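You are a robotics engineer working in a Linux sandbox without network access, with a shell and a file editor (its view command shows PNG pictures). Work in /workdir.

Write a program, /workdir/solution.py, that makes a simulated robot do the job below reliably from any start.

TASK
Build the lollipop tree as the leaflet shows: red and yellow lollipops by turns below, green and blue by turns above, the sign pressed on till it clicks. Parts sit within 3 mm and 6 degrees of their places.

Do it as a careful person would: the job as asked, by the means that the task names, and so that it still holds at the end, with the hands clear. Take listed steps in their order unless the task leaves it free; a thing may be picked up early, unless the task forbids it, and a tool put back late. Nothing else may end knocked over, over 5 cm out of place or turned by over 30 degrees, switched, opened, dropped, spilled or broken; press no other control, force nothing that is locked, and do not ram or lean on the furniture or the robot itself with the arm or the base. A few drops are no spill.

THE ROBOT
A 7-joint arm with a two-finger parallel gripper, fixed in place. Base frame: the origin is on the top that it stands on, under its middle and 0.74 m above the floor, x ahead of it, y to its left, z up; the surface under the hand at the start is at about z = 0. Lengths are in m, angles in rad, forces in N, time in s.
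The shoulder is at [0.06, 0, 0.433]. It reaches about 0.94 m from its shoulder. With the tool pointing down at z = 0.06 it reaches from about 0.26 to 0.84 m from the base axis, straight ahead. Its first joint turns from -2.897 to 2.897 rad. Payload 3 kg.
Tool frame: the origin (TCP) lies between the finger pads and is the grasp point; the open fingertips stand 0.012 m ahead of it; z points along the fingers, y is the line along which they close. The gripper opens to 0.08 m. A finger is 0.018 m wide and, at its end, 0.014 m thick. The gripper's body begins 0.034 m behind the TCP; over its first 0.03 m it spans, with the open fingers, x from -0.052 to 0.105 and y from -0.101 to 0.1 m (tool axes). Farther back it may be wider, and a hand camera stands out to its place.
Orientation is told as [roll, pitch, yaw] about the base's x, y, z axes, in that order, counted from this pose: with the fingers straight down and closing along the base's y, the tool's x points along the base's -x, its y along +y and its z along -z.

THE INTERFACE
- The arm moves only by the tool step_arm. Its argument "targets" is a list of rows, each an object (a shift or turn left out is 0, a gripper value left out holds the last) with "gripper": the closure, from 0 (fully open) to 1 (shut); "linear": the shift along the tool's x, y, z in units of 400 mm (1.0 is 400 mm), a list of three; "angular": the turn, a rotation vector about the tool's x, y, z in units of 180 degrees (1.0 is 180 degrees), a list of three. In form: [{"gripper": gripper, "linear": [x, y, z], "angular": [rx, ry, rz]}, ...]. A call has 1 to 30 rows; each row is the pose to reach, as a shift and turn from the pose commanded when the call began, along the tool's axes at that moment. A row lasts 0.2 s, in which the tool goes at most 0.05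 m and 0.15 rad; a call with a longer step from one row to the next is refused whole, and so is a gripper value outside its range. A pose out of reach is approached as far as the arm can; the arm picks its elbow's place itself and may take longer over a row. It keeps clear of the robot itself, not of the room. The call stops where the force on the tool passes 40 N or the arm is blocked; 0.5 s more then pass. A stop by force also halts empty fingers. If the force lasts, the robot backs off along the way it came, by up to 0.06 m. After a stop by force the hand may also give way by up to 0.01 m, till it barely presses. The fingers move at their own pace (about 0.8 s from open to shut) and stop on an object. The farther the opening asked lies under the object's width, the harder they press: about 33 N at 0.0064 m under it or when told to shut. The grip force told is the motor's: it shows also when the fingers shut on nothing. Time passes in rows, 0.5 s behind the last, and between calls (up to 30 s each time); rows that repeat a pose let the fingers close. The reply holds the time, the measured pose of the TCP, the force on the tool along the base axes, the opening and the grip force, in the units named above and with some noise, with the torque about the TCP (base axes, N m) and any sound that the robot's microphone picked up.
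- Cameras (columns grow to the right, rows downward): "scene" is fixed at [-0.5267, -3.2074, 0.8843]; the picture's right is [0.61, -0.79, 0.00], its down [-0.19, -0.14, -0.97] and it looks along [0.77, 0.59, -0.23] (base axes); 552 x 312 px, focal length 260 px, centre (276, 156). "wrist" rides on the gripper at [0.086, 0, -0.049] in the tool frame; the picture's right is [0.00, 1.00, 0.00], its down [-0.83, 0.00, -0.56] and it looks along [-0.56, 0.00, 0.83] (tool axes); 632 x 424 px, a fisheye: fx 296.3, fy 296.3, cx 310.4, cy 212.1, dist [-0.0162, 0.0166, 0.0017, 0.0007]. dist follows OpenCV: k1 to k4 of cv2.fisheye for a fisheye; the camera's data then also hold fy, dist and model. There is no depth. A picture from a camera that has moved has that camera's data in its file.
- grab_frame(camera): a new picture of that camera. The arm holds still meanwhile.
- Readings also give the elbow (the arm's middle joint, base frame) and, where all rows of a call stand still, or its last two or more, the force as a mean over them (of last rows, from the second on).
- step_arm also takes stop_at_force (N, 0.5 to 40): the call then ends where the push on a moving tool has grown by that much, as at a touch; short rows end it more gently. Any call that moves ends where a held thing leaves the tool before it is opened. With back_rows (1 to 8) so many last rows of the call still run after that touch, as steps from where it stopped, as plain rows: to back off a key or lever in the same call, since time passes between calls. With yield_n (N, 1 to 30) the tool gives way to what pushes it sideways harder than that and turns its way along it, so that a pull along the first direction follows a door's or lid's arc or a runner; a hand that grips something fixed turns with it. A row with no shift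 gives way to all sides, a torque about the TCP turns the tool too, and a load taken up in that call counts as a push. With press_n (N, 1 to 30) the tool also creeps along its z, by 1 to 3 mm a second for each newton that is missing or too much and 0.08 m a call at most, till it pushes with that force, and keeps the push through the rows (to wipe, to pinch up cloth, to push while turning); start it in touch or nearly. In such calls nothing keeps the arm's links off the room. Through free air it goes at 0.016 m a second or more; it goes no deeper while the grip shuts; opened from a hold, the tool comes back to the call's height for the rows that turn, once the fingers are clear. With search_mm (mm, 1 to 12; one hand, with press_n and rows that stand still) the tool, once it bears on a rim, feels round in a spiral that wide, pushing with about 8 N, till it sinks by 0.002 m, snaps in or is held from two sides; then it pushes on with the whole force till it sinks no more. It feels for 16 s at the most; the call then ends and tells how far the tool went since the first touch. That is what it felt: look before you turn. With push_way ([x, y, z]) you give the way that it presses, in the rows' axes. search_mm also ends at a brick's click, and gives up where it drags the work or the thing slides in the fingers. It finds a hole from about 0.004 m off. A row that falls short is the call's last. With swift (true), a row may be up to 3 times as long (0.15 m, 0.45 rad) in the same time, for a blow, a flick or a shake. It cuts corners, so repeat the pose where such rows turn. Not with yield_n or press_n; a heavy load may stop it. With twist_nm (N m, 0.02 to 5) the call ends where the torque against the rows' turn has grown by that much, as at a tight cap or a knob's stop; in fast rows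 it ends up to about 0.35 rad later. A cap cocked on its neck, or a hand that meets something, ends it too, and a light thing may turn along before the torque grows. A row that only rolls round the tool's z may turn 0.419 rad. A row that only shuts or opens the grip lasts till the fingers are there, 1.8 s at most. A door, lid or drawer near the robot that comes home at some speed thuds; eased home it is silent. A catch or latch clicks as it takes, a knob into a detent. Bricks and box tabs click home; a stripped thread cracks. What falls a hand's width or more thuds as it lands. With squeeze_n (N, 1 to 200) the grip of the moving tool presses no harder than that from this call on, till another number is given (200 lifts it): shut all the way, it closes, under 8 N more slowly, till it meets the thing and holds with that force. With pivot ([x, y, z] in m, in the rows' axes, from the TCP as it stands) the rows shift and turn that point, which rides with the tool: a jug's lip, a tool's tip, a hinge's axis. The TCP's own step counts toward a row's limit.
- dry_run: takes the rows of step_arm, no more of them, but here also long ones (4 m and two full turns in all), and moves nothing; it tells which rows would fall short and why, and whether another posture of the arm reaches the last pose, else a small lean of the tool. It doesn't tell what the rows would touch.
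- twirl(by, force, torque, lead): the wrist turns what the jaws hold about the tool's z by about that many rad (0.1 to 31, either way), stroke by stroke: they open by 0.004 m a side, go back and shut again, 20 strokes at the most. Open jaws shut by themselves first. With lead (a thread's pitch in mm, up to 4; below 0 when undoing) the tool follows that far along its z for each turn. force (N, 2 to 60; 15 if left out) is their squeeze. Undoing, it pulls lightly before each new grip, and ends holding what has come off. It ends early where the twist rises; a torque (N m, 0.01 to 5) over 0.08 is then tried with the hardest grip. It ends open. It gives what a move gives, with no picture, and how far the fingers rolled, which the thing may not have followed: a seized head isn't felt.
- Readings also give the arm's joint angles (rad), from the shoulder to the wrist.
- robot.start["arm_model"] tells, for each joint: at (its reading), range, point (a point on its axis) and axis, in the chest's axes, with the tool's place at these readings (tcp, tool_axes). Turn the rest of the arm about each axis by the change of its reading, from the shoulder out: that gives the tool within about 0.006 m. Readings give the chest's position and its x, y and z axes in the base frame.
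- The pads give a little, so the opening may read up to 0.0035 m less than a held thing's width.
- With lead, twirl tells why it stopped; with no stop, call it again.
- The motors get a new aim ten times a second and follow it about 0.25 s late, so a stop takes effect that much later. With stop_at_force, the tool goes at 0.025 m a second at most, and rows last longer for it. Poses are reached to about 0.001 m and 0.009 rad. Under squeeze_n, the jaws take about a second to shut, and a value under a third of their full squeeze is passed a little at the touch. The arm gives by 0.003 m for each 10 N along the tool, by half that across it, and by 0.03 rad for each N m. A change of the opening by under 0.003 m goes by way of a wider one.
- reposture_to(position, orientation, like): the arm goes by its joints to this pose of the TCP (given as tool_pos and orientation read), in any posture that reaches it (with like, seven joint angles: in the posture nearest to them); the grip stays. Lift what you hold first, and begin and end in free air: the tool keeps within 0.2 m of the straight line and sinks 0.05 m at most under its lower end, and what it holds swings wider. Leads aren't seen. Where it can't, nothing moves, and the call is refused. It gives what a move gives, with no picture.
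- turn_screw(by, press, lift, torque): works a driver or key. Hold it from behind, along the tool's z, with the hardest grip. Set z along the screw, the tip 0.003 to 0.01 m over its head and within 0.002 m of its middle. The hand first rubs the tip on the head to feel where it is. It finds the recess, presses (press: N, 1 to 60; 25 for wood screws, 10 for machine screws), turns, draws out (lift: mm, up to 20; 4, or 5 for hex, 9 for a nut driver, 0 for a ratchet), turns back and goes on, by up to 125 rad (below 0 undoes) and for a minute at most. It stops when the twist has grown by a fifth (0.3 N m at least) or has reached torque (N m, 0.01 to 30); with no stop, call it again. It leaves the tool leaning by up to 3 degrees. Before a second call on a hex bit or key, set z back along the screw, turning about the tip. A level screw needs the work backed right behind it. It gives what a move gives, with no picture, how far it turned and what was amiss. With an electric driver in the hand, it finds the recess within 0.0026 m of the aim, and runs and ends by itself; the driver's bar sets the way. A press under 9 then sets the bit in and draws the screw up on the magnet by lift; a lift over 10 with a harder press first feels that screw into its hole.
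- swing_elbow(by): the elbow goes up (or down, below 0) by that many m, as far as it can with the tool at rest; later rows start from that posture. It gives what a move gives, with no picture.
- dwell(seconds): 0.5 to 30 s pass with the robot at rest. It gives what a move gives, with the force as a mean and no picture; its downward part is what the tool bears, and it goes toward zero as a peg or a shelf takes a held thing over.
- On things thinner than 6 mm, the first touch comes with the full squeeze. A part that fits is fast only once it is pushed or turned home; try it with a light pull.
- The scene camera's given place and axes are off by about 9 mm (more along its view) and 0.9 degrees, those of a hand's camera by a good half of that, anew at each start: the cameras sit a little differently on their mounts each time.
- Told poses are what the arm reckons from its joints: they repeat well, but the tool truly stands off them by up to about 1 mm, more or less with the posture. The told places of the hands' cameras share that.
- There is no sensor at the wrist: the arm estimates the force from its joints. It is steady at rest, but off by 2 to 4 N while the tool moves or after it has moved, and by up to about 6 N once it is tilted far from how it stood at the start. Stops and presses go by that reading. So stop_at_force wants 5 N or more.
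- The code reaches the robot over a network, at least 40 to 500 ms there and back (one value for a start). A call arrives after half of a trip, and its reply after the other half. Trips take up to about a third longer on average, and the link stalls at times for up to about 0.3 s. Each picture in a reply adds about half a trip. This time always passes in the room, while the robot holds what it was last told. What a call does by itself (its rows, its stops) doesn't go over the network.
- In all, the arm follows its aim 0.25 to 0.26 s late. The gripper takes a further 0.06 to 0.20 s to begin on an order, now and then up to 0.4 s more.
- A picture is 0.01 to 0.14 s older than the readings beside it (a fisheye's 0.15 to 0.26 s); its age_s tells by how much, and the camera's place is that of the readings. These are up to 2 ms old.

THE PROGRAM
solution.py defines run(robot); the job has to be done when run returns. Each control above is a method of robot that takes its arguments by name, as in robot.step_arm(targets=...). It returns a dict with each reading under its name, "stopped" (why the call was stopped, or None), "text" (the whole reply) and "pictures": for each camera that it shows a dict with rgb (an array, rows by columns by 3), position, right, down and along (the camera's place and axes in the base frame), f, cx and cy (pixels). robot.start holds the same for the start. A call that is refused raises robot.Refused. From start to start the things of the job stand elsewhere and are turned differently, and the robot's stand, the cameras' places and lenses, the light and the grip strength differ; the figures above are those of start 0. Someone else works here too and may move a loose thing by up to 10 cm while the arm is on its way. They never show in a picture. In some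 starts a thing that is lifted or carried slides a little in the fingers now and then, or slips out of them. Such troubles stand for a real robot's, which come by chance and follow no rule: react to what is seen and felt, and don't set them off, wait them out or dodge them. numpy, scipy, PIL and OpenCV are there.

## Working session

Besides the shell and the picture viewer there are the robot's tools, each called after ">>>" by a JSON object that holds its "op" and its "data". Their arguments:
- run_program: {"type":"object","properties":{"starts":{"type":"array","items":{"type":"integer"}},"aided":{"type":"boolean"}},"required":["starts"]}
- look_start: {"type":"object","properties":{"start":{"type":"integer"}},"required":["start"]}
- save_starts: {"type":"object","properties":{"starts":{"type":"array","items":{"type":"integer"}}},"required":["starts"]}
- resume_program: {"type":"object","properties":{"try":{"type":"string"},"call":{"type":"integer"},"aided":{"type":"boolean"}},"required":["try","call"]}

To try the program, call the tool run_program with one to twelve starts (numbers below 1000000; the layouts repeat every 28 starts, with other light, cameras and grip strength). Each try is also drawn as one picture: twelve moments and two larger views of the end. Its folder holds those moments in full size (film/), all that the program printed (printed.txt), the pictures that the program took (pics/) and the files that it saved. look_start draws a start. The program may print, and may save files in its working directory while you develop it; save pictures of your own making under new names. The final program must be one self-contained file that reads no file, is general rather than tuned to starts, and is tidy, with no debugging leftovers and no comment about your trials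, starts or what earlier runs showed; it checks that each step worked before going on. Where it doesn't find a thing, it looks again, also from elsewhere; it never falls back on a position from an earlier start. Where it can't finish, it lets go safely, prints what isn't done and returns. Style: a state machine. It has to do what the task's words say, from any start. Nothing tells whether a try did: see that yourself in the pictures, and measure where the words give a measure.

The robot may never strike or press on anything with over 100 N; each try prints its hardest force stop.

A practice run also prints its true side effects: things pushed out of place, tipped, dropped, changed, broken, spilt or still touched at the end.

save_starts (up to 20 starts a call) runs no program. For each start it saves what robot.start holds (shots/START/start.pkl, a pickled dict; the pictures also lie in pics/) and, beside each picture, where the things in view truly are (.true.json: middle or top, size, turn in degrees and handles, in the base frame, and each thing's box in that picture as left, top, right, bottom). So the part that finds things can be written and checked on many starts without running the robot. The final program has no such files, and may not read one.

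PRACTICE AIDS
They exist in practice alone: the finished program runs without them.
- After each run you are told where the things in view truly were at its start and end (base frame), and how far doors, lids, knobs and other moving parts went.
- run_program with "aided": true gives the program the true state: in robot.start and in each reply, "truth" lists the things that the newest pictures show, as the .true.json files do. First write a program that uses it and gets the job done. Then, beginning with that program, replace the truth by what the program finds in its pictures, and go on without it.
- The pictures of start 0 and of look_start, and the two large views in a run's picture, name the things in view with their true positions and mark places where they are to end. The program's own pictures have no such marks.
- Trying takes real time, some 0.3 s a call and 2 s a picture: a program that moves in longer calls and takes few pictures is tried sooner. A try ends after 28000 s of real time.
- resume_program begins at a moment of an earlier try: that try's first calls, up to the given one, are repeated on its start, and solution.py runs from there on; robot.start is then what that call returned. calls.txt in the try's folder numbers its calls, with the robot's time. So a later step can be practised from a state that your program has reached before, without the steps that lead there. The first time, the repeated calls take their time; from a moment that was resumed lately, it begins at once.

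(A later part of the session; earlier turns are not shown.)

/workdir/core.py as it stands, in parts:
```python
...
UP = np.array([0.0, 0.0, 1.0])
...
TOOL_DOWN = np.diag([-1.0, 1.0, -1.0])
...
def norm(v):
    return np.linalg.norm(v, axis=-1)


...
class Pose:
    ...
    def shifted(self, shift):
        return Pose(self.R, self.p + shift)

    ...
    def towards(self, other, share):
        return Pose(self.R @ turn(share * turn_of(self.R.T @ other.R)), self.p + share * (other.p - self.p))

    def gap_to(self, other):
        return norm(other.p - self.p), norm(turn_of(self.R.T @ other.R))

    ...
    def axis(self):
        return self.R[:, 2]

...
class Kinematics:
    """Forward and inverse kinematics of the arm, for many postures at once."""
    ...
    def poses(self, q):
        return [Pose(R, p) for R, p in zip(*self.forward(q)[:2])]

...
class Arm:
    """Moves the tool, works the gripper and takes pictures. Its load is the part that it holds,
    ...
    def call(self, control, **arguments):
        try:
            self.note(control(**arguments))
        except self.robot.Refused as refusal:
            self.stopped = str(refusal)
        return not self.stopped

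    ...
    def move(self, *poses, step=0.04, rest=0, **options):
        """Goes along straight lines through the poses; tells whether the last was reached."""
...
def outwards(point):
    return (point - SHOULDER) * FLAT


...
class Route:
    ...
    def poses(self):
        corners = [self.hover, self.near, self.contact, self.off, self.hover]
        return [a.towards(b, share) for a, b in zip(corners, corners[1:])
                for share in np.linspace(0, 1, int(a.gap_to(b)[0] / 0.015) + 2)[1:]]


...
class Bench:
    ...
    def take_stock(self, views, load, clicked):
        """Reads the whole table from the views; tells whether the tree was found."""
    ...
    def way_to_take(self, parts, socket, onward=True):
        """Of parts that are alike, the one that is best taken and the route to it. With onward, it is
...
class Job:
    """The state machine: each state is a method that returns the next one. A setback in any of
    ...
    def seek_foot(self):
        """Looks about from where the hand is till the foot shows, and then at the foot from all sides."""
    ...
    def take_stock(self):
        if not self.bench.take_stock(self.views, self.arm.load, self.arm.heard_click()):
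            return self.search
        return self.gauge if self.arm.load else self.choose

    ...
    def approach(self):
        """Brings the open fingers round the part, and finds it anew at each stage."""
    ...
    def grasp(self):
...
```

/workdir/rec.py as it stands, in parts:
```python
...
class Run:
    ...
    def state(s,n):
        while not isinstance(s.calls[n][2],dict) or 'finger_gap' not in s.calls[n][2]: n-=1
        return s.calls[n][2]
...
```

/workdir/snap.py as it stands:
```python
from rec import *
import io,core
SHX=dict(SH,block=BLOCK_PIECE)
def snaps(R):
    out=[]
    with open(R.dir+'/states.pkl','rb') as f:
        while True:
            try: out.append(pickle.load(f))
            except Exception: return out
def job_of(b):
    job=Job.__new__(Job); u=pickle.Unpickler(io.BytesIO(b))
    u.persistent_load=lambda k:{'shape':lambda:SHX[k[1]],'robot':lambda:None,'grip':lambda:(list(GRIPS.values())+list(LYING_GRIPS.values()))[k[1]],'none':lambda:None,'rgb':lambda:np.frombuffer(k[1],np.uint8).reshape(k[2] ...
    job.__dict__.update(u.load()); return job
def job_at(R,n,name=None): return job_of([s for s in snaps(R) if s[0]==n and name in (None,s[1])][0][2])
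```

```bash
cd /workdir && sed -n 415,600p runs/021_start3/log.txt | cut -c1-150 | grep -v "travel \[\|loose" | awk '/has_moved/{printf "%s ",$2; next} {print}' | cut -c1-150
```

```text
[448] t=837 recover yellow lollipop
[449] t=839 survey yellow lollipop
[450] t=839 search yellow lollipop
[475] t=875 take_stock yellow lollipop
[475] t=875 gauge yellow lollipop
False    fit@476 held yellow lollipop x1 score 0.80 shift [-0.6, -0.6, -1.0] turn [-2.6, 1.2, 0.1]
   gauged None
False    fit@479 held yellow lollipop x1 score 0.75 shift [-0.5, -0.3, -0.9] turn [-2.5, 1.2, 0.2]
   gauged None
False    fit@483 held yellow lollipop x1 score 0.75 shift [-0.2, -0.5, -0.4] turn [-2.1, 1.6, -0.0]
   gauged None
False    fit@487 held yellow lollipop x1 score 0.62 shift [-0.4, -0.4, -0.8] turn [-4.1, -1.7, 0.3]
   gauged None
False    fit@491 held yellow lollipop x1 score 0.61 shift [-0.5, -0.9, -0.1] turn [-1.5, 3.7, 0.2]
   gauged [-3.3, 3.7, 2.3]
False    fit@495 held yellow lollipop x1 score 0.73 shift [-0.3, -0.5, -0.5] turn [-2.4, 1.6, 0.1]
   gauged None
False    fit@498 held yellow lollipop x1 score 0.73 shift [-0.2, -0.5, -0.6] turn [-4.9, -3.2, 0.0]
   gauged None
True    fit@502 held yellow head x22 score 0.72 shift [0.0, -0.0, 3.0] turn [0.0, 0.0, 0.0]
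   fit@502 held yellow lollipop x1 score 0.32 shift [-0.4, -2.0, -0.1] turn [0.6, 5.7, 0.0]
   gauged None
True    fit@506 held yellow head x22 score 0.52 shift [0.0, -0.0, 3.0] turn [0.0, 0.0, 0.0]
   fit@506 held yellow lollipop x1 score 0.57 shift [-0.0, -0.7, 0.1] turn [-2.2, 1.4, 0.0]
   gauged None
True    fit@510 held yellow head x22 score 0.38 shift [0.0, 0.0, 7.5] turn [-0.0, -0.0, -0.0]
   fit@510 held yellow lollipop x1 score 0.40 shift [-0.2, -3.9, 0.3] turn [-2.0, 3.3, 0.0]
   gauged None
True    fit@514 held yellow head x22 score 0.55 shift [-0.0, 0.0, 6.0] turn [-0.0, -0.0, -0.0]
   fit@514 held yellow lollipop x1 score 0.43 shift [0.1, 0.4, -0.2] turn [0.2, -0.5, 0.0]
   gauged None
   SETBACK The yellow lollipop is not clearly seen in the fingers. | 
[514] t=963 recover yellow lollipop
[515] t=966 lay_down yellow lollipop
[522] t=986 survey yellow lollipop
[524] t=988 search yellow lollipop
[558] t=1033 take_stock yellow lollipop
[558] t=1033 choose yellow lollipop
   route yellow lollipop [426.1, 3.4, 16.4] (large tier 2.0) ( 4.71 (0.7 0.0)) 0.61 [ 0.09  0.22  0.02  2.74 -2.24  0.59 -0.19] 1.9s
[558] t=1033 approach yellow lollipop
   fit@564 yellow lollipop x1 score 0.66 shift [-1.1, -1.4, 0.8] turn [-1.1, -0.2, 0.1]
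   fit@564 yellow lollipop x2 score 0.94 shift [-0.3, 0.2, -1.8] turn [-9.5, -1.9, -0.1]
   fit@566 yellow lollipop x1 score 0.94 shift [0.2, -0.4, 2.1] turn [-3.6, -0.2, -0.1]
   fit@568 yellow lollipop x1 score 0.94 shift [0.0, 0.1, -0.5] turn [-3.3, -0.2, -0.9]
[568] t=1077 replan yellow lollipop
[569] t=1081 choose yellow lollipop
   route yellow lollipop [425.1, 1.9, 16.9] (large tier 2.0) ( 4.71 (0.4 0.0)) 0.66 [ 0.1   0.13  0.    2.78 -2.16  0.58 -0.27] 1.4s
[569] t=1081 approach yellow lollipop
   fit@575 yellow lollipop x1 score 0.99 shift [-0.4, 0.4, -1.3] turn [-1.1, 0.6, 0.0]
   fit@577 yellow lollipop x1 score 0.90 shift [0.1, -0.4, 1.0] turn [-3.5, -0.5, -0.0]
   fit@579 yellow lollipop x1 score 0.94 shift [0.1, 0.0, 0.2] turn [0.0, 0.1, -0.7]
[579] t=1099 grasp yellow lollipop
[582] t=1104 gauge yellow lollipop
False    fit@583 held yellow lollipop x1 score 0.62 shift [-0.1, 0.4, 0.1] turn [-3.1, -0.9, 0.0]
   gauged [-4.5, 1.7, 1.8]
False    fit@587 held yellow lollipop x1 score 0.97 shift [0.5, 0.7, -0.0] turn [4.8, -0.4, 0.1]
   gauged [6.9, 1.3, -3.1]
False    fit@590 held yellow lollipop x1 score 0.49 shift [0.5, 0.6, -0.2] turn [12.0, 0.2, -0.1]
   gauged None
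   REFUSED reposture_to it found no way there; nothing moved
False    fit@596 held yellow lollipop x1 score 0.79 shift [0.3, 0.2, -0.1] turn [7.3, -1.3, -0.3]
   gauged None
False    fit@599 held yellow lollipop x1 score 0.84 shift [-0.1, 0.6, 0.2] turn [-6.2, -0.9, -0.1]
   gauged [-8.8, 1.8, 3.3]
False    fit@602 held yellow lollipop x1 score 0.93 shift [0.3, 0.3, -0.1] turn [4.6, -0.8, 0.0]
   gauged [6.5, 1.6, -3.0]
[602] t=1133 carry yellow lollipop
   route yellow lollipop [424.8, 1.9, 16.9] (large tier 2.0) 4.19 0.23 [ 0.    0.75  0.03  1.6  -0.43  1.51 -3.32] 3.7s
[604] t=1137 align yellow lollipop
False    fit@606 large tier x1 score 0.92 shift [2.2, 0.1, 0.3] turn [-0.2, -1.7, -0.3]
False    fit@608 large tier x1 score 0.85 shift [-0.1, -0.3, 0.1] turn [-0.4, -1.7, -0.8]
False    fit@610 large tier x1 score 0.81 shift [0.0, -0.1, 0.1] turn [-0.4, -1.6, -0.8]
False    fit@612 large tier x1 score 0.81 shift [0.1, -0.3, 0.2] turn [-0.4, -1.6, 1.0]
[613] t=1146 plant yellow lollipop
   push -7.4
   SETBACK The stick did not meet the bottom of its socket. | 
[614] t=1150 recover yellow lollipop
[615] t=1154 gauge yellow lollipop
False    fit@616 held yellow lollipop x1 score 0.48 shift [0.6, 0.5, -0.2] turn [12.8, 1.2, 0.0]
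   gauged None
False    fit@620 held yellow lollipop x1 score 0.93 shift [0.4, 0.3, -0.1] turn [9.8, 0.7, -0.1]
   gauged [12.6, -0.7, -7.9]
False    fit@624 held yellow lollipop x1 score 0.80 shift [-0.1, 0.2, 0.2] turn [-1.7, 0.2, -0.0]
   gauged [-2.3, -0.2, 1.3]
False    fit@628 held yellow lollipop x1 score 0.91 shift [0.3, 0.2, -0.1] turn [8.3, 0.4, 0.1]
   gauged [10.8, -0.3, -6.6]
False    fit@632 held yellow lollipop x1 score 0.52 shift [0.3, 1.0, -0.2] turn [5.5, 1.3, 0.1]
   gauged None
False    fit@635 held yellow lollipop x1 score 0.78 shift [0.4, 0.2, -0.3] turn [9.6, 0.5, -0.0]
   gauged [12.5, -0.5, -7.9]
[635] t=1192 carry yellow lollipop
   route yellow lollipop [424.8, 1.9, 16.9] (large tier 2.0) 3.67 0.84 [-0.02  0.88 -0.03  1.36 -0.17  1.73 -2.93] 2.4s
[636] t=1195 align yellow lollipop
False    fit@638 large tier x1 score 0.91 shift [0.3, -0.4, 0.8] turn [0.3, -1.8, 1.3]
False    fit@640 large tier x1 score 0.76 shift [-0.3, 0.3, 0.7] turn [0.5, -1.9, -0.1]
   fit@640 large tier x4 score 0.76 shift [-0.3, 0.3, 0.7] turn [0.8, -1.8, 22.4]
[641] t=1200 plant yellow lollipop
   call 642 step_arm stopped: stopped in row 20: the force on the tool changed by as much  heard: None [-1.0, -0.2, 1.7]
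   push -1.8
   fit@643 large tier x1 score 0.80 shift [-0.3, -0.3, 0.2] turn [-2.8, -0.3, 1.3]
   fit@643 large tier x4 score 0.80 shift [-0.3, -0.3, 0.2] turn [-2.8, -0.9, 23.8]
   twist 2.3
[644] t=1208 release yellow lollipop
   call 645 step_arm stopped:  heard: thud, thud [-1.3, -0.7, -0.1]
   call 646 step_arm stopped:  heard: thud, thud, thud, thud [-0.9, -0.9, 0.0]
[646] t=1210 check yellow lollipop
   fit@647 large tier x1 score 0.93 shift [0.4, 0.4, 0.5] turn [0.6, -1.8, 1.4]
   SETBACK The yellow lollipop is not seen in its place. | 
[647] t=1210 recover yellow lollipop
[648] t=1212 survey yellow lollipop
```

```bash
cd /workdir && python3 rec.py 021s3 8 1.0 240,20,156,330 440 444 448 476 483 491 495 502 506 514 560 570 590 596 616 641
```

```text
(no output)
```

View /workdir/tmp/m1.png

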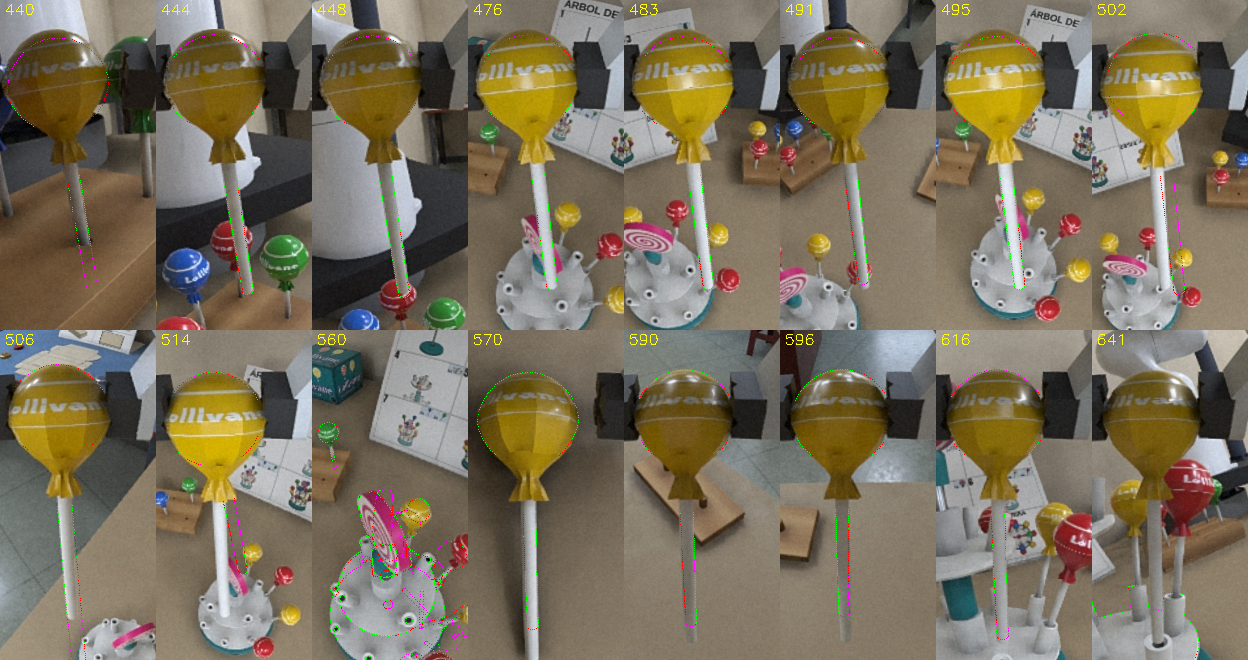

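```bash
cd /workdir && cat > t_x.py <<'E'
from snap import *
import os
for d in sorted(glob.glob('runs/0[12][0-9]_start*')):
    if not os.path.exists(d+'/rec.pkl') or d<'runs/018': continue
    R=Run(d[5:]); K=Kinematics(R.calls[0][2]); out=[]
    for n,c in enumerate(R.calls):
        if isinstance(c[2],str):
            q=np.array(R.state(n-1)['joint angles']); g=np.array(c[1]['like']); P=K.poses(np.linspace(q,g,20))
            print(d[5:],n,q,P[0].p,'\n              ->',g,P[-1].p,'minz %.2f'%min(p.p[2] for p in P),'rmin %.2f'%min(norm(outwards(p.p)) for p in P),c[2][:40])
E
python3 t_x.py | cut -c1-230; sed -n 636,672p runs/021_start19/log.txt | cut -c1-150;  sed -n 784,793p runs/021_start19/log.txt | cut -c1-150
```

```text
019_start6 128 [1.5  0.34 0.05 1.61 0.   1.39 0.1 ] [0.07 0.62 0.42] 
              -> [ 2.12 -0.23 -0.    2.32  0.02  1.25  0.11] [-0.17  0.36  0.42] minz 0.42 rmin 0.43 it found no way there; nothing moved
020_start3 472 [-0.41 -0.04 -0.13  2.23 -0.45  1.11 -1.42] [ 0.45 -0.31  0.39] 
              -> [ 0.36 -0.16 -0.05  2.75 -1.61  1.49 -3.59] [ 0.47 -0.08  0.39] minz 0.37 rmin 0.41 it found no way there; nothing moved
020_start3 542 [-0.6  -0.35  0.39  2.58 -1.38  0.9  -2.5 ] [ 0.49 -0.21  0.45] 
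              -> [-0.76 -0.65  0.89  2.94 -2.3   0.7  -3.59] [ 0.46 -0.08  0.39] minz 0.39 rmin 0.41 it found no way there; nothing moved
021_start19 444 [-0.41 -0.82  0.31  2.88  0.28  1.31 -0.81] [ 0.31 -0.01  0.37] 
              -> [-0.77 -1.38  0.66  2.98  0.65  1.51  1.57] [ 0.28 -0.01  0.39] minz 0.37 rmin 0.22 it found no way there; nothing moved
021_start19 527 [ 0.53 -0.91 -0.46  2.7  -0.41  1.56 -2.93] [ 0.32 -0.03  0.44] 
              -> [-0.17 -1.27  0.24  2.84  0.27  1.64 -1.02] [0.25 0.05 0.47] minz 0.44 rmin 0.19 it found no way there; nothing moved
021_start19 583 [ 0.04 -0.96 -0.38  2.9  -0.27  1.4  -2.81] [ 0.27 -0.08  0.39] 
              -> [-0.52 -1.2   0.16  2.94  0.21  1.49 -0.74] [ 0.26 -0.05  0.43] minz 0.39 rmin 0.20 it found no way there; nothing moved
021_start19 675 [-0.32 -0.19  0.07  2.79 -2.77 -0.52 -0.39] [0.29 0.01 0.27] 
              -> [-0.39  0.17  0.06  2.25 -1.3   0.38 -1.77] [ 0.63 -0.19  0.33] minz 0.27 rmin 0.23 it found no way there; nothing moved
021_start19 678 [-0.17 -0.25 -0.05  2.77 -2.85 -0.57 -0.27] [0.29 0.01 0.29] 
              -> [-0.25  0.02 -0.02  2.45 -1.85 -0.04 -1.06] [ 0.56 -0.05  0.32] minz 0.29 rmin 0.23 it found no way there; nothing moved
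021_start19 681 [-0.17 -0.26 -0.05  2.77 -2.85 -0.57 -0.28] [0.29 0.01 0.29] 
              -> [-0.46  0.25  0.18  2.2  -1.48  0.34 -1.89] [ 0.65 -0.15  0.31] minz 0.29 rmin 0.23 it found no way there; nothing moved
021_start19 685 [-0.18 -0.25 -0.05  2.59 -1.77  0.01  0.28] [ 0.54 -0.03  0.4 ] 
              -> [-0.21 -0.24 -0.03  2.4  -0.74  0.58  0.9 ] [ 0.58 -0.16  0.47] minz 0.40 rmin 0.48 it found no way there; nothing moved
021_start3 593 [ 0.78 -0.07 -0.72  2.6   0.25  1.26 -0.45] [0.35 0.07 0.27] 
              -> [ 1.51  0.47 -1.52  2.59  0.47  1.35  0.58] [ 0.34 -0.01  0.24] minz 0.23 rmin 0.27 it found no way there; nothing moved
021_start6 522 [ 1.67 -0.08  0.11  2.8   0.02  0.8  -3.14] [-0.    0.29  0.21] 
              -> [ 1.05 -0.8   1.18  2.98  1.05  0.88 -2.74] [-0.05  0.27  0.25] minz 0.21 rmin 0.29 it found no way there; nothing moved
021_start6 523 [ 1.67 -0.08  0.11  2.8   0.02  0.8  -3.14] [-0.    0.29  0.21] 
              -> [ 1.36 -0.44  0.64  2.89  0.54  0.84 -1.1 ] [-0.06  0.28  0.27] minz 0.21 rmin 0.30 it found no way there; nothing moved
021_start6 524 [ 1.67 -0.08  0.11  2.8   0.02  0.8  -3.14] [-0.    0.29  0.21] 
              -> [ 1.05 -0.8   1.18  2.98  1.05  0.88 -1.94] [-0.05  0.27  0.25] minz 0.21 rmin 0.29 it found no way there; nothing moved
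   fit@669 red lollipop x1 score 0.81 shift [-0.1, -0.1, 0.2] turn [-0.1, 0.1, 0.2]
   fit@669 red lollipop x1 score 0.81 shift [-0.1, -0.1, 0.2] turn [-0.1, 0.1, 0.2]
[669] t=1173 grasp red lollipop
[672] t=1179 gauge red lollipop
   has_moved False
   fit@673 held red lollipop x1 score 0.81 shift [0.3, -0.7, -0.4] turn [-0.9, -0.3, 0.1]
   gauged [1.0, 0.5, -0.6]
[673] t=1179 carry red lollipop
   travel [0.21, 0.27, 0.27, 0.19]
   REFUSED reposture_to it found no way there; nothing moved
   SETBACK The way to the tree was cut short. | it found no way there; nothing moved
[675] t=1180 recover red lollipop
[676] t=1182 gauge red lollipop
   has_moved False
   fit@677 held red lollipop x1 score 0.83 shift [0.4, 0.0, -0.1] turn [0.1, 0.3, 0.1]
   gauged [-0.0, -0.0, -0.1]
[677] t=1182 carry red lollipop
   travel [0.29, 0.29, 0.21, 0.19]
   REFUSED reposture_to it found no way there; nothing moved
   SETBACK The way to the tree was cut short. | it found no way there; nothing moved
[678] t=1182 recover red lollipop
[679] t=1184 gauge red lollipop
   has_moved False
   fit@680 held red lollipop x1 score 0.83 shift [0.4, 0.1, -0.2] turn [0.1, 0.2, 0.1]
   gauged [0.1, -0.0, -0.2]
[680] t=1184 carry red lollipop
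   travel [0.29, 0.29, 0.19, 0.19]
   REFUSED reposture_to it found no way there; nothing moved
   SETBACK The way to the tree was cut short. | it found no way there; nothing moved
[681] t=1184 recover red lollipop
[682] t=1185 survey red lollipop
[683] t=1185 search red lollipop
   travel [0.29, 0.29, 0.48, 0.48]
   REFUSED reposture_to it found no way there; nothing moved
   travel [0.4, 0.4, 0.48, 0.48]
   travel [0.48, 0.48, 0.48, 0.48]
   travel [0.48, 0.48, 0.48, 0.48]
   has_moved False
   fit@805 small tier x1 score 0.89 shift [1.2, 1.2, -0.0] turn [1.6, -1.0, -3.7]
   has_moved False
   fit@807 small tier x1 score 0.71 shift [0.4, 0.3, -0.3] turn [-0.3, 0.2, 0.2]
   fit@807 small tier x8 score 0.73 shift [0.4, 0.3, -0.4] turn [-0.3, 0.1, 34.5]
   has_moved False
   fit@809 small tier x1 score 0.62 shift [-0.0, -0.5, 0.1] turn [-0.7, -0.7, -3.2]
   fit@809 small tier x8 score 0.63 shift [1.1, -0.4, 0.1] turn [-0.7, 0.2, 31.6]
   SETBACK The tree is not where it was. | 
[809] t=1405 recover blue lollipop
```

```bash
cd /workdir && cat > tmp/exp_rep.py <<'E'

def run(robot):
    arm = Arm(robot); K = arm.kinematics
    def hop(q, like=True):
        pose = K.poses(np.array(q))[0]
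        o = Rotation.from_matrix(pose.R @ TOOL_DOWN.T).as_euler('xyz')
        ok = arm.call(robot.reposture_to, position=pose.p.tolist(), orientation=o.tolist(), **({'like': list(map(float, q))} if like else {}))
        return ok
    def reach(q, n):
        a = arm.posture
        return [int(hop(x)) for x in np.linspace(a, q, n + 1)[1:]]
    home = np.array([0.0, -0.1, 0, 2.1, 0, 1.1, 0.0])
    cases = [([-0.18, -0.25, -0.05, 2.59, -1.77, 0.01, 0.28], [-0.21, -0.24, -0.03, 2.4, -0.74, 0.58, 0.9]),
             ([-0.32, -0.19, 0.07, 2.79, -2.77, -0.52, -0.39], [-0.39, 0.17, 0.06, 2.25, -1.3, 0.38, -1.77]),
             ([0.78, -0.07, -0.72, 2.6, 0.25, 1.26, -0.45], [1.51, 0.47, -1.52, 2.59, 0.47, 1.35, 0.58])]
    np.set_printoptions(precision=2, suppress=True)
    for a, b in cases:
        a, b = np.array(a), np.array(b)
        print('to home', reach(home, 6), 'to a', reach(a, 8), arm.posture - a)
        ok = hop(b); print(' direct', ok, arm.posture - b, 'orient', Rotation.from_matrix(K.poses(b)[0].R @ TOOL_DOWN.T).as_euler('xyz'))
        if ok: reach(a, 6)
        for x in np.linspace(a, b, 7)[1:]:
            ok = hop(x); print('   step', ok, arm.posture - x, 'tilt', np.round(np.degrees(np.arccos(-K.poses(x)[0].axis[2]))))
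E
cat core.py tmp/exp_rep.py > solution.py
```

```text
(no output)
```

>>> {"op": "run_program", "data": {"starts": [19]}}

```text
start 19: the program ran to its end; ended at 99 s after 81 calls; force stops 0; side effects: none; picture: runs/022_start19/film.png
truly, at the start (base frame, m): tree foot middle [0.517, -0.153, 0.093], turned 133.0 degrees; large lollipop middle [0.684, -0.47, 0.055], turned 141.0 degrees; large lollipop middle [0.29, -0.001, 0.055], turned 170.0 degrees; large lollipop middle [0.615, -0.478, 0.055], turned -139.0 degrees; large lollipop middle [0.283, -0.069, 0.055], turned -110.0 degrees; large lollipop middle [0.222, 0.005, 0.055], turned -70.0 degrees; large lollipop middle [0.61, -0.409, 0.055], turned -19.0 degrees; large lollipop middle [0.322, -0.036, 0.055], turned 10.0 degrees; large lollipop middle [0.652, -0.509, 0.055], turned 61.0 degrees; large tier middle [0.703, -0.306, 0.017], turned 145.0 degrees; large lollipop middle [0.26, 0.037, 0.055], turned 130.0 degrees; large lollipop middle [0.647, -0.441, 0.055], turned -179.0 degrees; large lollipop middle [0.578, -0.448, 0.055], turned -139.0 degrees; large lollipop middle [0.252, -0.032, 0.055], turned -110.0 degrees; small tier middle [0.453, 0.019, 0.017], turned 118.0 degrees; spacer tube middle [0.364, 0.133, 0.034], turned 149.0 degrees
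truly, at the end (base frame, m): tree foot middle [0.517, -0.153, 0.093], turned 133.0 degrees; large lollipop middle [0.29, -0.001, 0.055], turned 170.0 degrees; large lollipop middle [0.283, -0.069, 0.055], turned -110.0 degrees; large lollipop middle [0.222, 0.005, 0.055], turned -70.0 degrees; large lollipop middle [0.322, -0.036, 0.055], turned 10.0 degrees; large tier middle [0.703, -0.306, 0.017], turned 145.0 degrees; large lollipop middle [0.26, 0.037, 0.055], turned 130.0 degrees; large lollipop middle [0.252, -0.032, 0.055], turned -110.0 degrees; small tier middle [0.453, 0.019, 0.017], turned 118.0 degrees; spacer tube middle [0.364, 0.133, 0.034], turned 149.0 degrees; swirl sign middle [0.304, 0.169, 0.051], turned -151.0 degrees; lollipop block middle [0.272, -0.016, 0.015], turned 130.0 degrees; peg board middle [0.334, 0.151, 0.013], turned 149.0 degrees; leaflet middle [0.212, -0.362, 0.133], turned 136.0 degrees
to home [1, 1, 1, 1, 1, 1] to a [1, 1, 1, 1, 1, 1, 1, 1] [-0.03  0.    0.03 -0.   -0.03 -0.01  0.03]
 direct True [ 0.01 -0.   -0.01 -0.    0.01  0.01 -0.  ] orient [-0.22 -0.6  -0.52]
   step True [ 0.01 -0.   -0.01  0.    0.    0.01 -0.  ] tilt 48.0
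   step True [ 0.02  0.   -0.02 -0.    0.   -0.   -0.01] tilt 49.0
   step True [ 0.02 -0.   -0.02  0.   -0.    0.01  0.  ] tilt 48.0
   step True [ 0.03  0.   -0.03 -0.   -0.01  0.01  0.01] tilt 45.0
   step True [ 0.04 -0.   -0.04 -0.   -0.01  0.01  0.01] tilt 41.0
   step True [ 0.05 -0.   -0.05 -0.   -0.01  0.01  0.01] tilt 36.0
to home [1, 1, 1, 1, 1, 1] to a [1, 1, 1, 1, 1, 1, 1, 1] [-0.05 -0.01  0.04  0.01  0.03  0.   -0.04]
 direct True [ 0.01 -0.   -0.01  0.    0.    0.    0.  ] orient [0.29 0.64 2.7 ]
   step True [ 0.06  0.   -0.05 -0.01 -0.03  0.    0.04] tilt 19.0
   step True [ 0.14  0.01 -0.12 -0.02 -0.1   0.    0.11] tilt 28.0
   step True [ 0.1   0.   -0.1  -0.   -0.01  0.    0.01] tilt 35.0
   step True [ 0.11  0.   -0.11  0.    0.02 -0.   -0.01] tilt 39.0
   step True [ 0.12  0.   -0.12  0.    0.01 -0.01  0.  ] tilt 41.0
   step True [ 0.01 -0.   -0.01  0.    0.01  0.01 -0.01] tilt 40.0
to home [1, 1, 1, 1, 1, 1] to a [1, 1, 1, 1, 1, 1, 1, 1] [-0.11  0.    0.11  0.    0.    0.   -0.01]
 direct True [ 0.   -0.01 -0.    0.   -0.   -0.    0.01] orient [-0.59  0.42 -1.2 ]
   step True [-0.15 -0.    0.15  0.   -0.   -0.    0.  ] tilt 44.0
   step True [-0.09 -0.01  0.08 -0.   -0.01 -0.    0.01] tilt 46.0
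   step True [-0.06 -0.02  0.06  0.   -0.02 -0.01  0.02] tilt 47.0
   step True [-0.05 -0.04  0.04  0.   -0.03 -0.01  0.03] tilt 46.0
   step True [-0.02 -0.03  0.01  0.   -0.02 -0.01  0.02] tilt 44.0
   step True [ 0.   -0.01 -0.    0.   -0.01 -0.01  0.01] tilt 41.0
```

```bash
cd /workdir && cat > t_x.py <<'E'
from snap import *
import os
rows=[]
for d in sorted(glob.glob('runs/0[12][0-9]_start*')):
    if not os.path.exists(d+'/rec.pkl') or d<'runs/018' or d>'runs/022': continue
    R=Run(d[5:]); K=Kinematics(R.calls[0][2]); out=[]
    for n,c in enumerate(R.calls):
        if c[0]=='reposture_to':
            st=R.state(n-1); q=np.array(st['joint angles']); g=np.array(c[1]['like']); P=K.poses(np.linspace(q,g,21))
            loaded=st['grip_force']>10
            tilt=np.degrees([np.arccos(-p.axis[2]) for p in P]); z=np.array([p.p[2] for p in P])
            dev=max(norm(p.p-P[0].towards(P[-1],s).p) for p,s in zip(P,np.linspace(0,1,21)))
            adev=max(p.gap_to(P[0].towards(P[-1],s))[1] for p,s in zip(P,np.linspace(0,1,21)))
            ax=np.degrees(np.arccos(np.clip(P[0].axis@P[-1].axis,-1,1)))
            rows.append((isinstance(c[2],str),loaded,d[5:],n,tilt[0],tilt.max(),tilt[-1],ax,dev,min(z[0],z[-1])-z.min(),adev,P[0].gap_to(P[-1])[1],abs(g-q)[4]))
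f=lambda r:'%d %d %s %d tilt %.0f %.0f %.0f axis %.0f dev %.3f sink %.3f adev %.2f turn %.2f dq5 %.2f'%r
for r in rows:
    if r[0]: print(f(r))
ok=[r for r in rows if r[1] and not r[0]]; print(len(ok),len(rows))
for k in (6,7,8,9,10,12):
    print(k)
    for r in sorted(ok,key=lambda r:-r[k])[:3]: print('  ',f(r))
E
python3 t_x.py | cut -c1-230
```

```text
1 0 019_start6 128 tilt 11 11 11 axis 6 dev 0.040 sink 0.000 adev 0.01 turn 0.55 dq5 0.02
1 1 020_start3 472 tilt 24 87 87 axis 78 dev 0.028 sink 0.023 adev 3.06 turn 2.84 dq5 1.16
1 1 020_start3 542 tilt 66 86 86 axis 46 dev 0.031 sink 0.000 adev 0.15 turn 2.29 dq5 0.92
1 1 021_start19 444 tilt 14 14 0 axis 14 dev 0.011 sink 0.000 adev 0.07 turn 2.72 dq5 0.37
1 1 021_start19 527 tilt 14 14 5 axis 12 dev 0.024 sink 0.000 adev 0.06 turn 2.35 dq5 0.68
1 1 021_start19 583 tilt 12 12 6 axis 9 dev 0.010 sink 0.000 adev 0.04 turn 2.49 dq5 0.48
1 1 021_start19 675 tilt 10 41 40 axis 44 dev 0.080 sink 0.000 adev 0.31 turn 0.83 dq5 1.48
1 1 021_start19 678 tilt 10 38 38 axis 35 dev 0.035 sink 0.000 adev 0.12 turn 0.66 dq5 1.00
1 1 021_start19 681 tilt 11 42 41 axis 43 dev 0.072 sink 0.000 adev 0.31 turn 0.75 dq5 1.37
1 1 021_start19 685 tilt 46 49 36 axis 27 dev 0.033 sink 0.000 adev 0.05 turn 1.74 dq5 1.04
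1 1 021_start3 593 tilt 41 47 40 axis 7 dev 0.035 sink 0.018 adev 0.13 turn 1.49 dq5 0.23
1 1 021_start6 522 tilt 22 22 0 axis 22 dev 0.053 sink 0.000 adev 0.08 turn 0.97 dq5 1.02
1 1 021_start6 523 tilt 22 22 11 axis 14 dev 0.012 sink 0.000 adev 0.05 turn 2.25 dq5 0.51
1 1 021_start6 524 tilt 22 22 0 axis 22 dev 0.053 sink 0.000 adev 0.05 turn 1.73 dq5 1.02
882 1851
6
   0 1 020_start3 388 tilt 59 69 69 axis 11 dev 0.001 sink 0.000 adev 0.04 turn 1.61 dq5 0.03
   0 1 020_start3 343 tilt 52 63 63 axis 11 dev 0.015 sink 0.000 adev 0.04 turn 1.33 dq5 0.60
   0 1 020_start3 398 tilt 69 69 59 axis 11 dev 0.001 sink 0.000 adev 0.04 turn 1.60 dq5 0.03
7
   0 1 020_start3 536 tilt 87 87 24 axis 77 dev 0.029 sink 0.025 adev 3.06 turn 2.88 dq5 1.08
   0 1 020_start3 524 tilt 24 87 87 axis 77 dev 0.028 sink 0.024 adev 3.06 turn 2.88 dq5 1.09
   0 1 018_start6 478 tilt 23 42 42 axis 65 dev 0.038 sink 0.031 adev 0.56 turn 3.06 dq5 0.18
8
   0 1 020_start6 1332 tilt 18 43 43 axis 32 dev 0.108 sink 0.000 adev 0.07 turn 1.15 dq5 0.27
   0 1 020_start6 1331 tilt 10 18 18 axis 8 dev 0.104 sink 0.011 adev 0.05 turn 1.13 dq5 0.23
   0 1 020_start6 1330 tilt 14 14 10 axis 10 dev 0.096 sink 0.000 adev 0.04 turn 1.10 dq5 0.21
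9
   0 1 018_start6 478 tilt 23 42 42 axis 65 dev 0.038 sink 0.031 adev 0.56 turn 3.06 dq5 0.18
   0 1 020_start3 536 tilt 87 87 24 axis 77 dev 0.029 sink 0.025 adev 3.06 turn 2.88 dq5 1.08
   0 1 018_start6 366 tilt 21 37 37 axis 59 dev 0.032 sink 0.024 adev 3.10 turn 2.76 dq5 0.20
10
   0 1 018_start0 66 tilt 15 15 15 axis 30 dev 0.023 sink 0.000 adev 3.14 turn 2.95 dq5 0.04
   0 1 018_start6 201 tilt 12 12 10 axis 3 dev 0.028 sink 0.000 adev 3.14 turn 2.91 dq5 0.01
   0 1 021_start6 461 tilt 12 28 28 axis 39 dev 0.031 sink 0.005 adev 3.13 turn 3.12 dq5 0.38
12
   0 1 020_start3 297 tilt 19 32 30 axis 13 dev 0.049 sink 0.000 adev 3.07 turn 2.85 dq5 1.21
   0 1 020_start3 524 tilt 24 87 87 axis 77 dev 0.028 sink 0.024 adev 3.06 turn 2.88 dq5 1.09
   0 1 020_start3 536 tilt 87 87 24 axis 77 dev 0.029 sink 0.025 adev 3.06 turn 2.88 dq5 1.08/workdir/t_x.py:11: RuntimeWarning: invalid value encountered in arccos
  tilt=np.degrees([np.arccos(-p.axis[2]) for p in P]); z=np.array([p.p[2] for p in P])
```

```bash
cd /workdir && python3 - <<'E'
s=open('tmp/exp_rep.py').read()
s=s.replace("    arm = Arm(robot); K = arm.kinematics\n","""    job = Job(robot); arm = job.arm; K = arm.kinematics
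    job.seek_foot(); job.take_stock()
    job.part, job.route, job.socket = job.bench.way_to_take([p for p in job.bench.loose if p.shape.paint == 'red'], None, onward=False)
    job.grip = job.route.choice[0]; print(job.route.choice[1:]); job.approach(); job.grasp(); print(arm.gap); arm.move(arm.pose.shifted(0.15 * UP))
""")
s=s.replace("        if ok: reach(a, 6)\n","        if not ok: print('  ', arm.stopped, 'again', hop(b))\n        print('  back', reach(a, 6))\n")
open('tmp/exp_rep2.py','w').write(s)
E
cat core.py tmp/exp_rep2.py > solution.py
```

```text
(no output)
```

>>> {"op": "run_program", "data": {"starts": [19]}}

```text
start 19: the program ran to its end; ended at 183 s after 132 calls; force stops 0; side effects: lt low pop1 is still touched; picture: runs/023_start19/film.png
truly, at the start (base frame, m): tree foot middle [0.517, -0.153, 0.093], turned 133.0 degrees; large lollipop middle [0.684, -0.47, 0.055], turned 141.0 degrees; large lollipop middle [0.29, -0.001, 0.055], turned 170.0 degrees; large lollipop middle [0.615, -0.478, 0.055], turned -139.0 degrees; large lollipop middle [0.283, -0.069, 0.055], turned -110.0 degrees; large lollipop middle [0.222, 0.005, 0.055], turned -70.0 degrees; large lollipop middle [0.61, -0.409, 0.055], turned -19.0 degrees; large lollipop middle [0.322, -0.036, 0.055], turned 10.0 degrees; large lollipop middle [0.652, -0.509, 0.055], turned 61.0 degrees; large tier middle [0.703, -0.306, 0.017], turned 145.0 degrees; large lollipop middle [0.26, 0.037, 0.055], turned 130.0 degrees; large lollipop middle [0.647, -0.441, 0.055], turned -179.0 degrees; large lollipop middle [0.578, -0.448, 0.055], turned -139.0 degrees; large lollipop middle [0.252, -0.032, 0.055], turned -110.0 degrees; small tier middle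 [0.453, 0.019, 0.017], turned 118.0 degrees; spacer tube middle [0.364, 0.133, 0.034], turned 149.0 degrees
truly, at the end (base frame, m): tree foot middle [0.517, -0.153, 0.093], turned 133.0 degrees; large lollipop middle [0.314, 0.001, 0.213], turned -25.0 degrees; large lollipop middle [0.29, -0.001, 0.055], turned 170.0 degrees; large lollipop middle [0.283, -0.069, 0.055], turned -110.0 degrees; large lollipop middle [0.222, 0.005, 0.055], turned -70.0 degrees; large lollipop middle [0.322, -0.036, 0.055], turned 10.0 degrees; large tier middle [0.703, -0.306, 0.017], turned 145.0 degrees; large lollipop middle [0.26, 0.037, 0.055], turned 130.0 degrees; large lollipop middle [0.252, -0.032, 0.055], turned -110.0 degrees; small tier middle [0.453, 0.019, 0.017], turned 118.0 degrees; spacer tube middle [0.364, 0.133, 0.034], turned 149.0 degrees; swirl sign middle [0.304, 0.169, 0.051], turned -151.0 degrees; lollipop block middle [0.272, -0.016, 0.015], turned 130.0 degrees; peg board middle [0.334, 0.151, 0.013], turned 149.0 degrees; leaflet middle [0.212, -0.362, 0.133], turned 136.0 degrees
(np.float64(1.7453292519943295), (0, 0))
0.0301
to home [1, 1, 1, 1, 1, 1] to a [1, 1, 1, 1, 1, 1, 1, 1] [-0.02  0.    0.02 -0.   -0.03 -0.    0.03]
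 direct False [ 0.01 -0.01  0.    0.19 -1.06 -0.57 -0.59] orient [-0.22 -0.6  -0.52]
   it found no way there; nothing moved again False
  back [1, 1, 1, 1, 1, 1]
   step True [-0.02 -0.    0.02  0.   -0.   -0.    0.  ] tilt 48.0
   step True [-0.02  0.    0.02 -0.    0.    0.    0.  ] tilt 49.0
   step True [-0.01  0.    0.01 -0.   -0.01 -0.01  0.  ] tilt 48.0
   step True [-0. -0.  0.  0. -0. -0.  0.] tilt 45.0
   step True [ 0.01 -0.   -0.01  0.   -0.   -0.   -0.  ] tilt 41.0
   step True [ 0.02 -0.   -0.02  0.   -0.01  0.    0.01] tilt 36.0
to home [1, 1, 1, 1, 1, 1] to a [1, 1, 1, 1, 1, 1, 1, 1] [-0.03 -0.    0.03  0.    0.01  0.   -0.01]
 direct False [ 0.04 -0.36  0.04  0.54 -1.46 -0.9   1.37] orient [0.29 0.64 2.7 ]
   it found no way there; nothing moved again False
  back [1, 1, 1, 1, 1, 1]
   step True [ 0.05  0.   -0.03 -0.01 -0.04  0.    0.06] tilt 19.0
   step True [ 0.15  0.01 -0.14 -0.01 -0.06  0.    0.07] tilt 28.0
   step True [ 0.12  0.   -0.12 -0.   -0.02  0.    0.02] tilt 35.0
   step True [ 0.13  0.   -0.13 -0.01 -0.02 -0.01  0.02] tilt 39.0
   step True [ 0.02 -0.   -0.02  0.   -0.   -0.    0.01] tilt 41.0
   step True [ 0.02 -0.   -0.02  0.    0.01 -0.   -0.01] tilt 40.0
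to home [1, 1, 1, 1, 1, 1] to a [1, 1, 1, 1, 1, 1, 1, 1] [-0.19  0.01  0.19 -0.    0.01  0.   -0.01]
 direct False [-0.92 -0.53  0.99  0.01 -0.21 -0.09 -1.04] orient [-0.59  0.42 -1.2 ]
   it found no way there; nothing moved again False
  back [1, 1, 1, 1, 1, 1]
   step True [-0.32 -0.    0.32  0.   -0.01 -0.   -0.  ] tilt 44.0
   step True [-0.06 -0.01  0.06  0.   -0.01 -0.    0.01] tilt 46.0
   step True [-0.06 -0.02  0.06  0.   -0.02 -0.01  0.02] tilt 47.0
   step True [-0.04 -0.04  0.04  0.   -0.03 -0.01  0.03] tilt 46.0
   step True [-0.01 -0.03  0.01  0.   -0.03 -0.01  0.02] tilt 44.0
   step True [ 0.   -0.01  0.    0.   -0.01 -0.    0.01] tilt 41.0
```

```bash
cd /workdir
cat t_gauge2.py; cat t_gauge.py | head -50; cat show.py | head -30
```

```text
from t_gauge import *
import time
H=list(held()); groups=[]
for h in H:
    if h[3]=='first': groups.append([])
    groups[-1].append(h)
rng=np.random.default_rng(int(sys.argv[1]) if len(sys.argv)>1 else 0)
def mm(x): return f'{norm(x)*1000:4.1f}'
for g in groups:
    tag,load,v,_=g[0]
    if tag.startswith('019') or tag=='020s3:386': continue
    one,s1=best_fit(load.shape,[load.pose],[v.of_load()],spread=IN_HAND)
    if tag=='020s3:470': one=load
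    row=f'{tag:11}{load.shape.name[:8]:9} {s1:.2f} end {support(Part(load.shape.end,one.pose),[v.of_load()],within=2.)[0]:.2f} '
    row+=''.join('.M'[int(has_moved(one,v,h[2]))] for h in g[1:])
    for mv in (False,True): row+=' |'+' '.join((lambda f:mm(tip(f)-tip(one)) if f else ' -- ')(gauged(load,h[2],mv)) for h in g)
    row+=' wide:'; t=time.time()
    for k in range(4):
        c=Pose(p=np.clip(one.middle(),-.007,.007)); moved=Part(load.shape,(c@Pose(turn([0,rng.uniform(-.4,.4)*(k>1)*(1 if 'lol' in load.shape.name else .3),0]))@c.inverse()@one.pose).shifted([0.003,0.008,0,0.005][k]*unit(v.tool.R[2]*[1,0,1]+[rng.uniform(-.25,.25),0,0])))
        f=gauged(moved,v,True); row+=' '+(mm(tip(f)-tip(one)) if f else ' -- ')
    print(row,f'{(time.time()-t)/4:.1f}s',flush=True)
from rec import *
import core
def held():
    for tag,name,d,t,kind in pickle.load(open('tmp/held.pk','rb')):
        v=View.__new__(View); rig=Rig(Pose(*d['told'])); rig.error,rig.gains=d['err'],d['gains']
        v.rgb=d['rgb'].astype(np.float32); v.light=linear(v.rgb); v.told=Pose(d['tool'],rig.seat.p); v.rig=rig; v.focal,v.centre,v.dist,v.hand=d['focal'],d['centre'],d['dist'],d['hand']; v.size=np.array(v.rgb.shape[1::-1]); v.load=None; v.masks={}
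        yield tag,Part(SH[name],Pose(*t)),v,kind
def tip(p): return p.pose([0,0,-STICK_REACH]) if 'lol' in p.shape.name else p.pose.p
def setc(w):
    for s in SH.values():
        for x in s.solids:
            if x.contrast is not None and x.contrast[6]<1 and (x.contrast is WHITER or x.contrast is PALER): x.contrast[6]=w
if __name__=='__main__':
    for tag,load,v,kind in held():
        if kind=='align' and 'lol' in load.shape.name: continue
        row=f'{tag} {load.shape.name[:8]} {kind[:5]}'
        for w in (0,0.5,0.9):
            setc(w); f,s=best_fit(load.shape,[load.pose],[v],spread=IN_HAND); row+=f' | {s:.2f} {np.round((tip(f)-tip(load))*1000,1)}'
        print(row)
import pickle,cv2,numpy as np,sys,glob
def load(f):
    if f.endswith('.png'): return cv2.imread(f)
    d=pickle.load(open(f,'rb'))
    if 'pictures' in d: d=d['pictures']['wrist']
    return np.ascontiguousarray(d['rgb'][:,:,::-1])
def grid(ims,cols,out='tmp/m1.png'):
    ims=list(ims)
    while len(ims)%cols: ims.append(np.zeros_like(ims[0]))
    cv2.imwrite(out,np.vstack([np.hstack(ims[r:r+cols]) for r in range(0,len(ims),cols)]))
def crop(im,cx,cy,w,h,sc,flip=True,label=''):
    c=cv2.getRectSubPix(im,(w,h),(float(cx),float(cy)))
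    if flip: c=c[::-1,::-1]
    c=cv2.resize(c,None,fx=sc,fy=sc,interpolation=cv2.INTER_CUBIC)
    cv2.putText(c,label,(4,14),0,0.5,(0,255,255),1)
    return c
if __name__=='__main__':
    cols,cx,cy,w,h=map(int,sys.argv[1:6]); sc=float(sys.argv[6])
    grid([crop(load(f),cx,cy,w,h,sc,label=f.split('/')[-1]) for f in sys.argv[7:]],cols)
```

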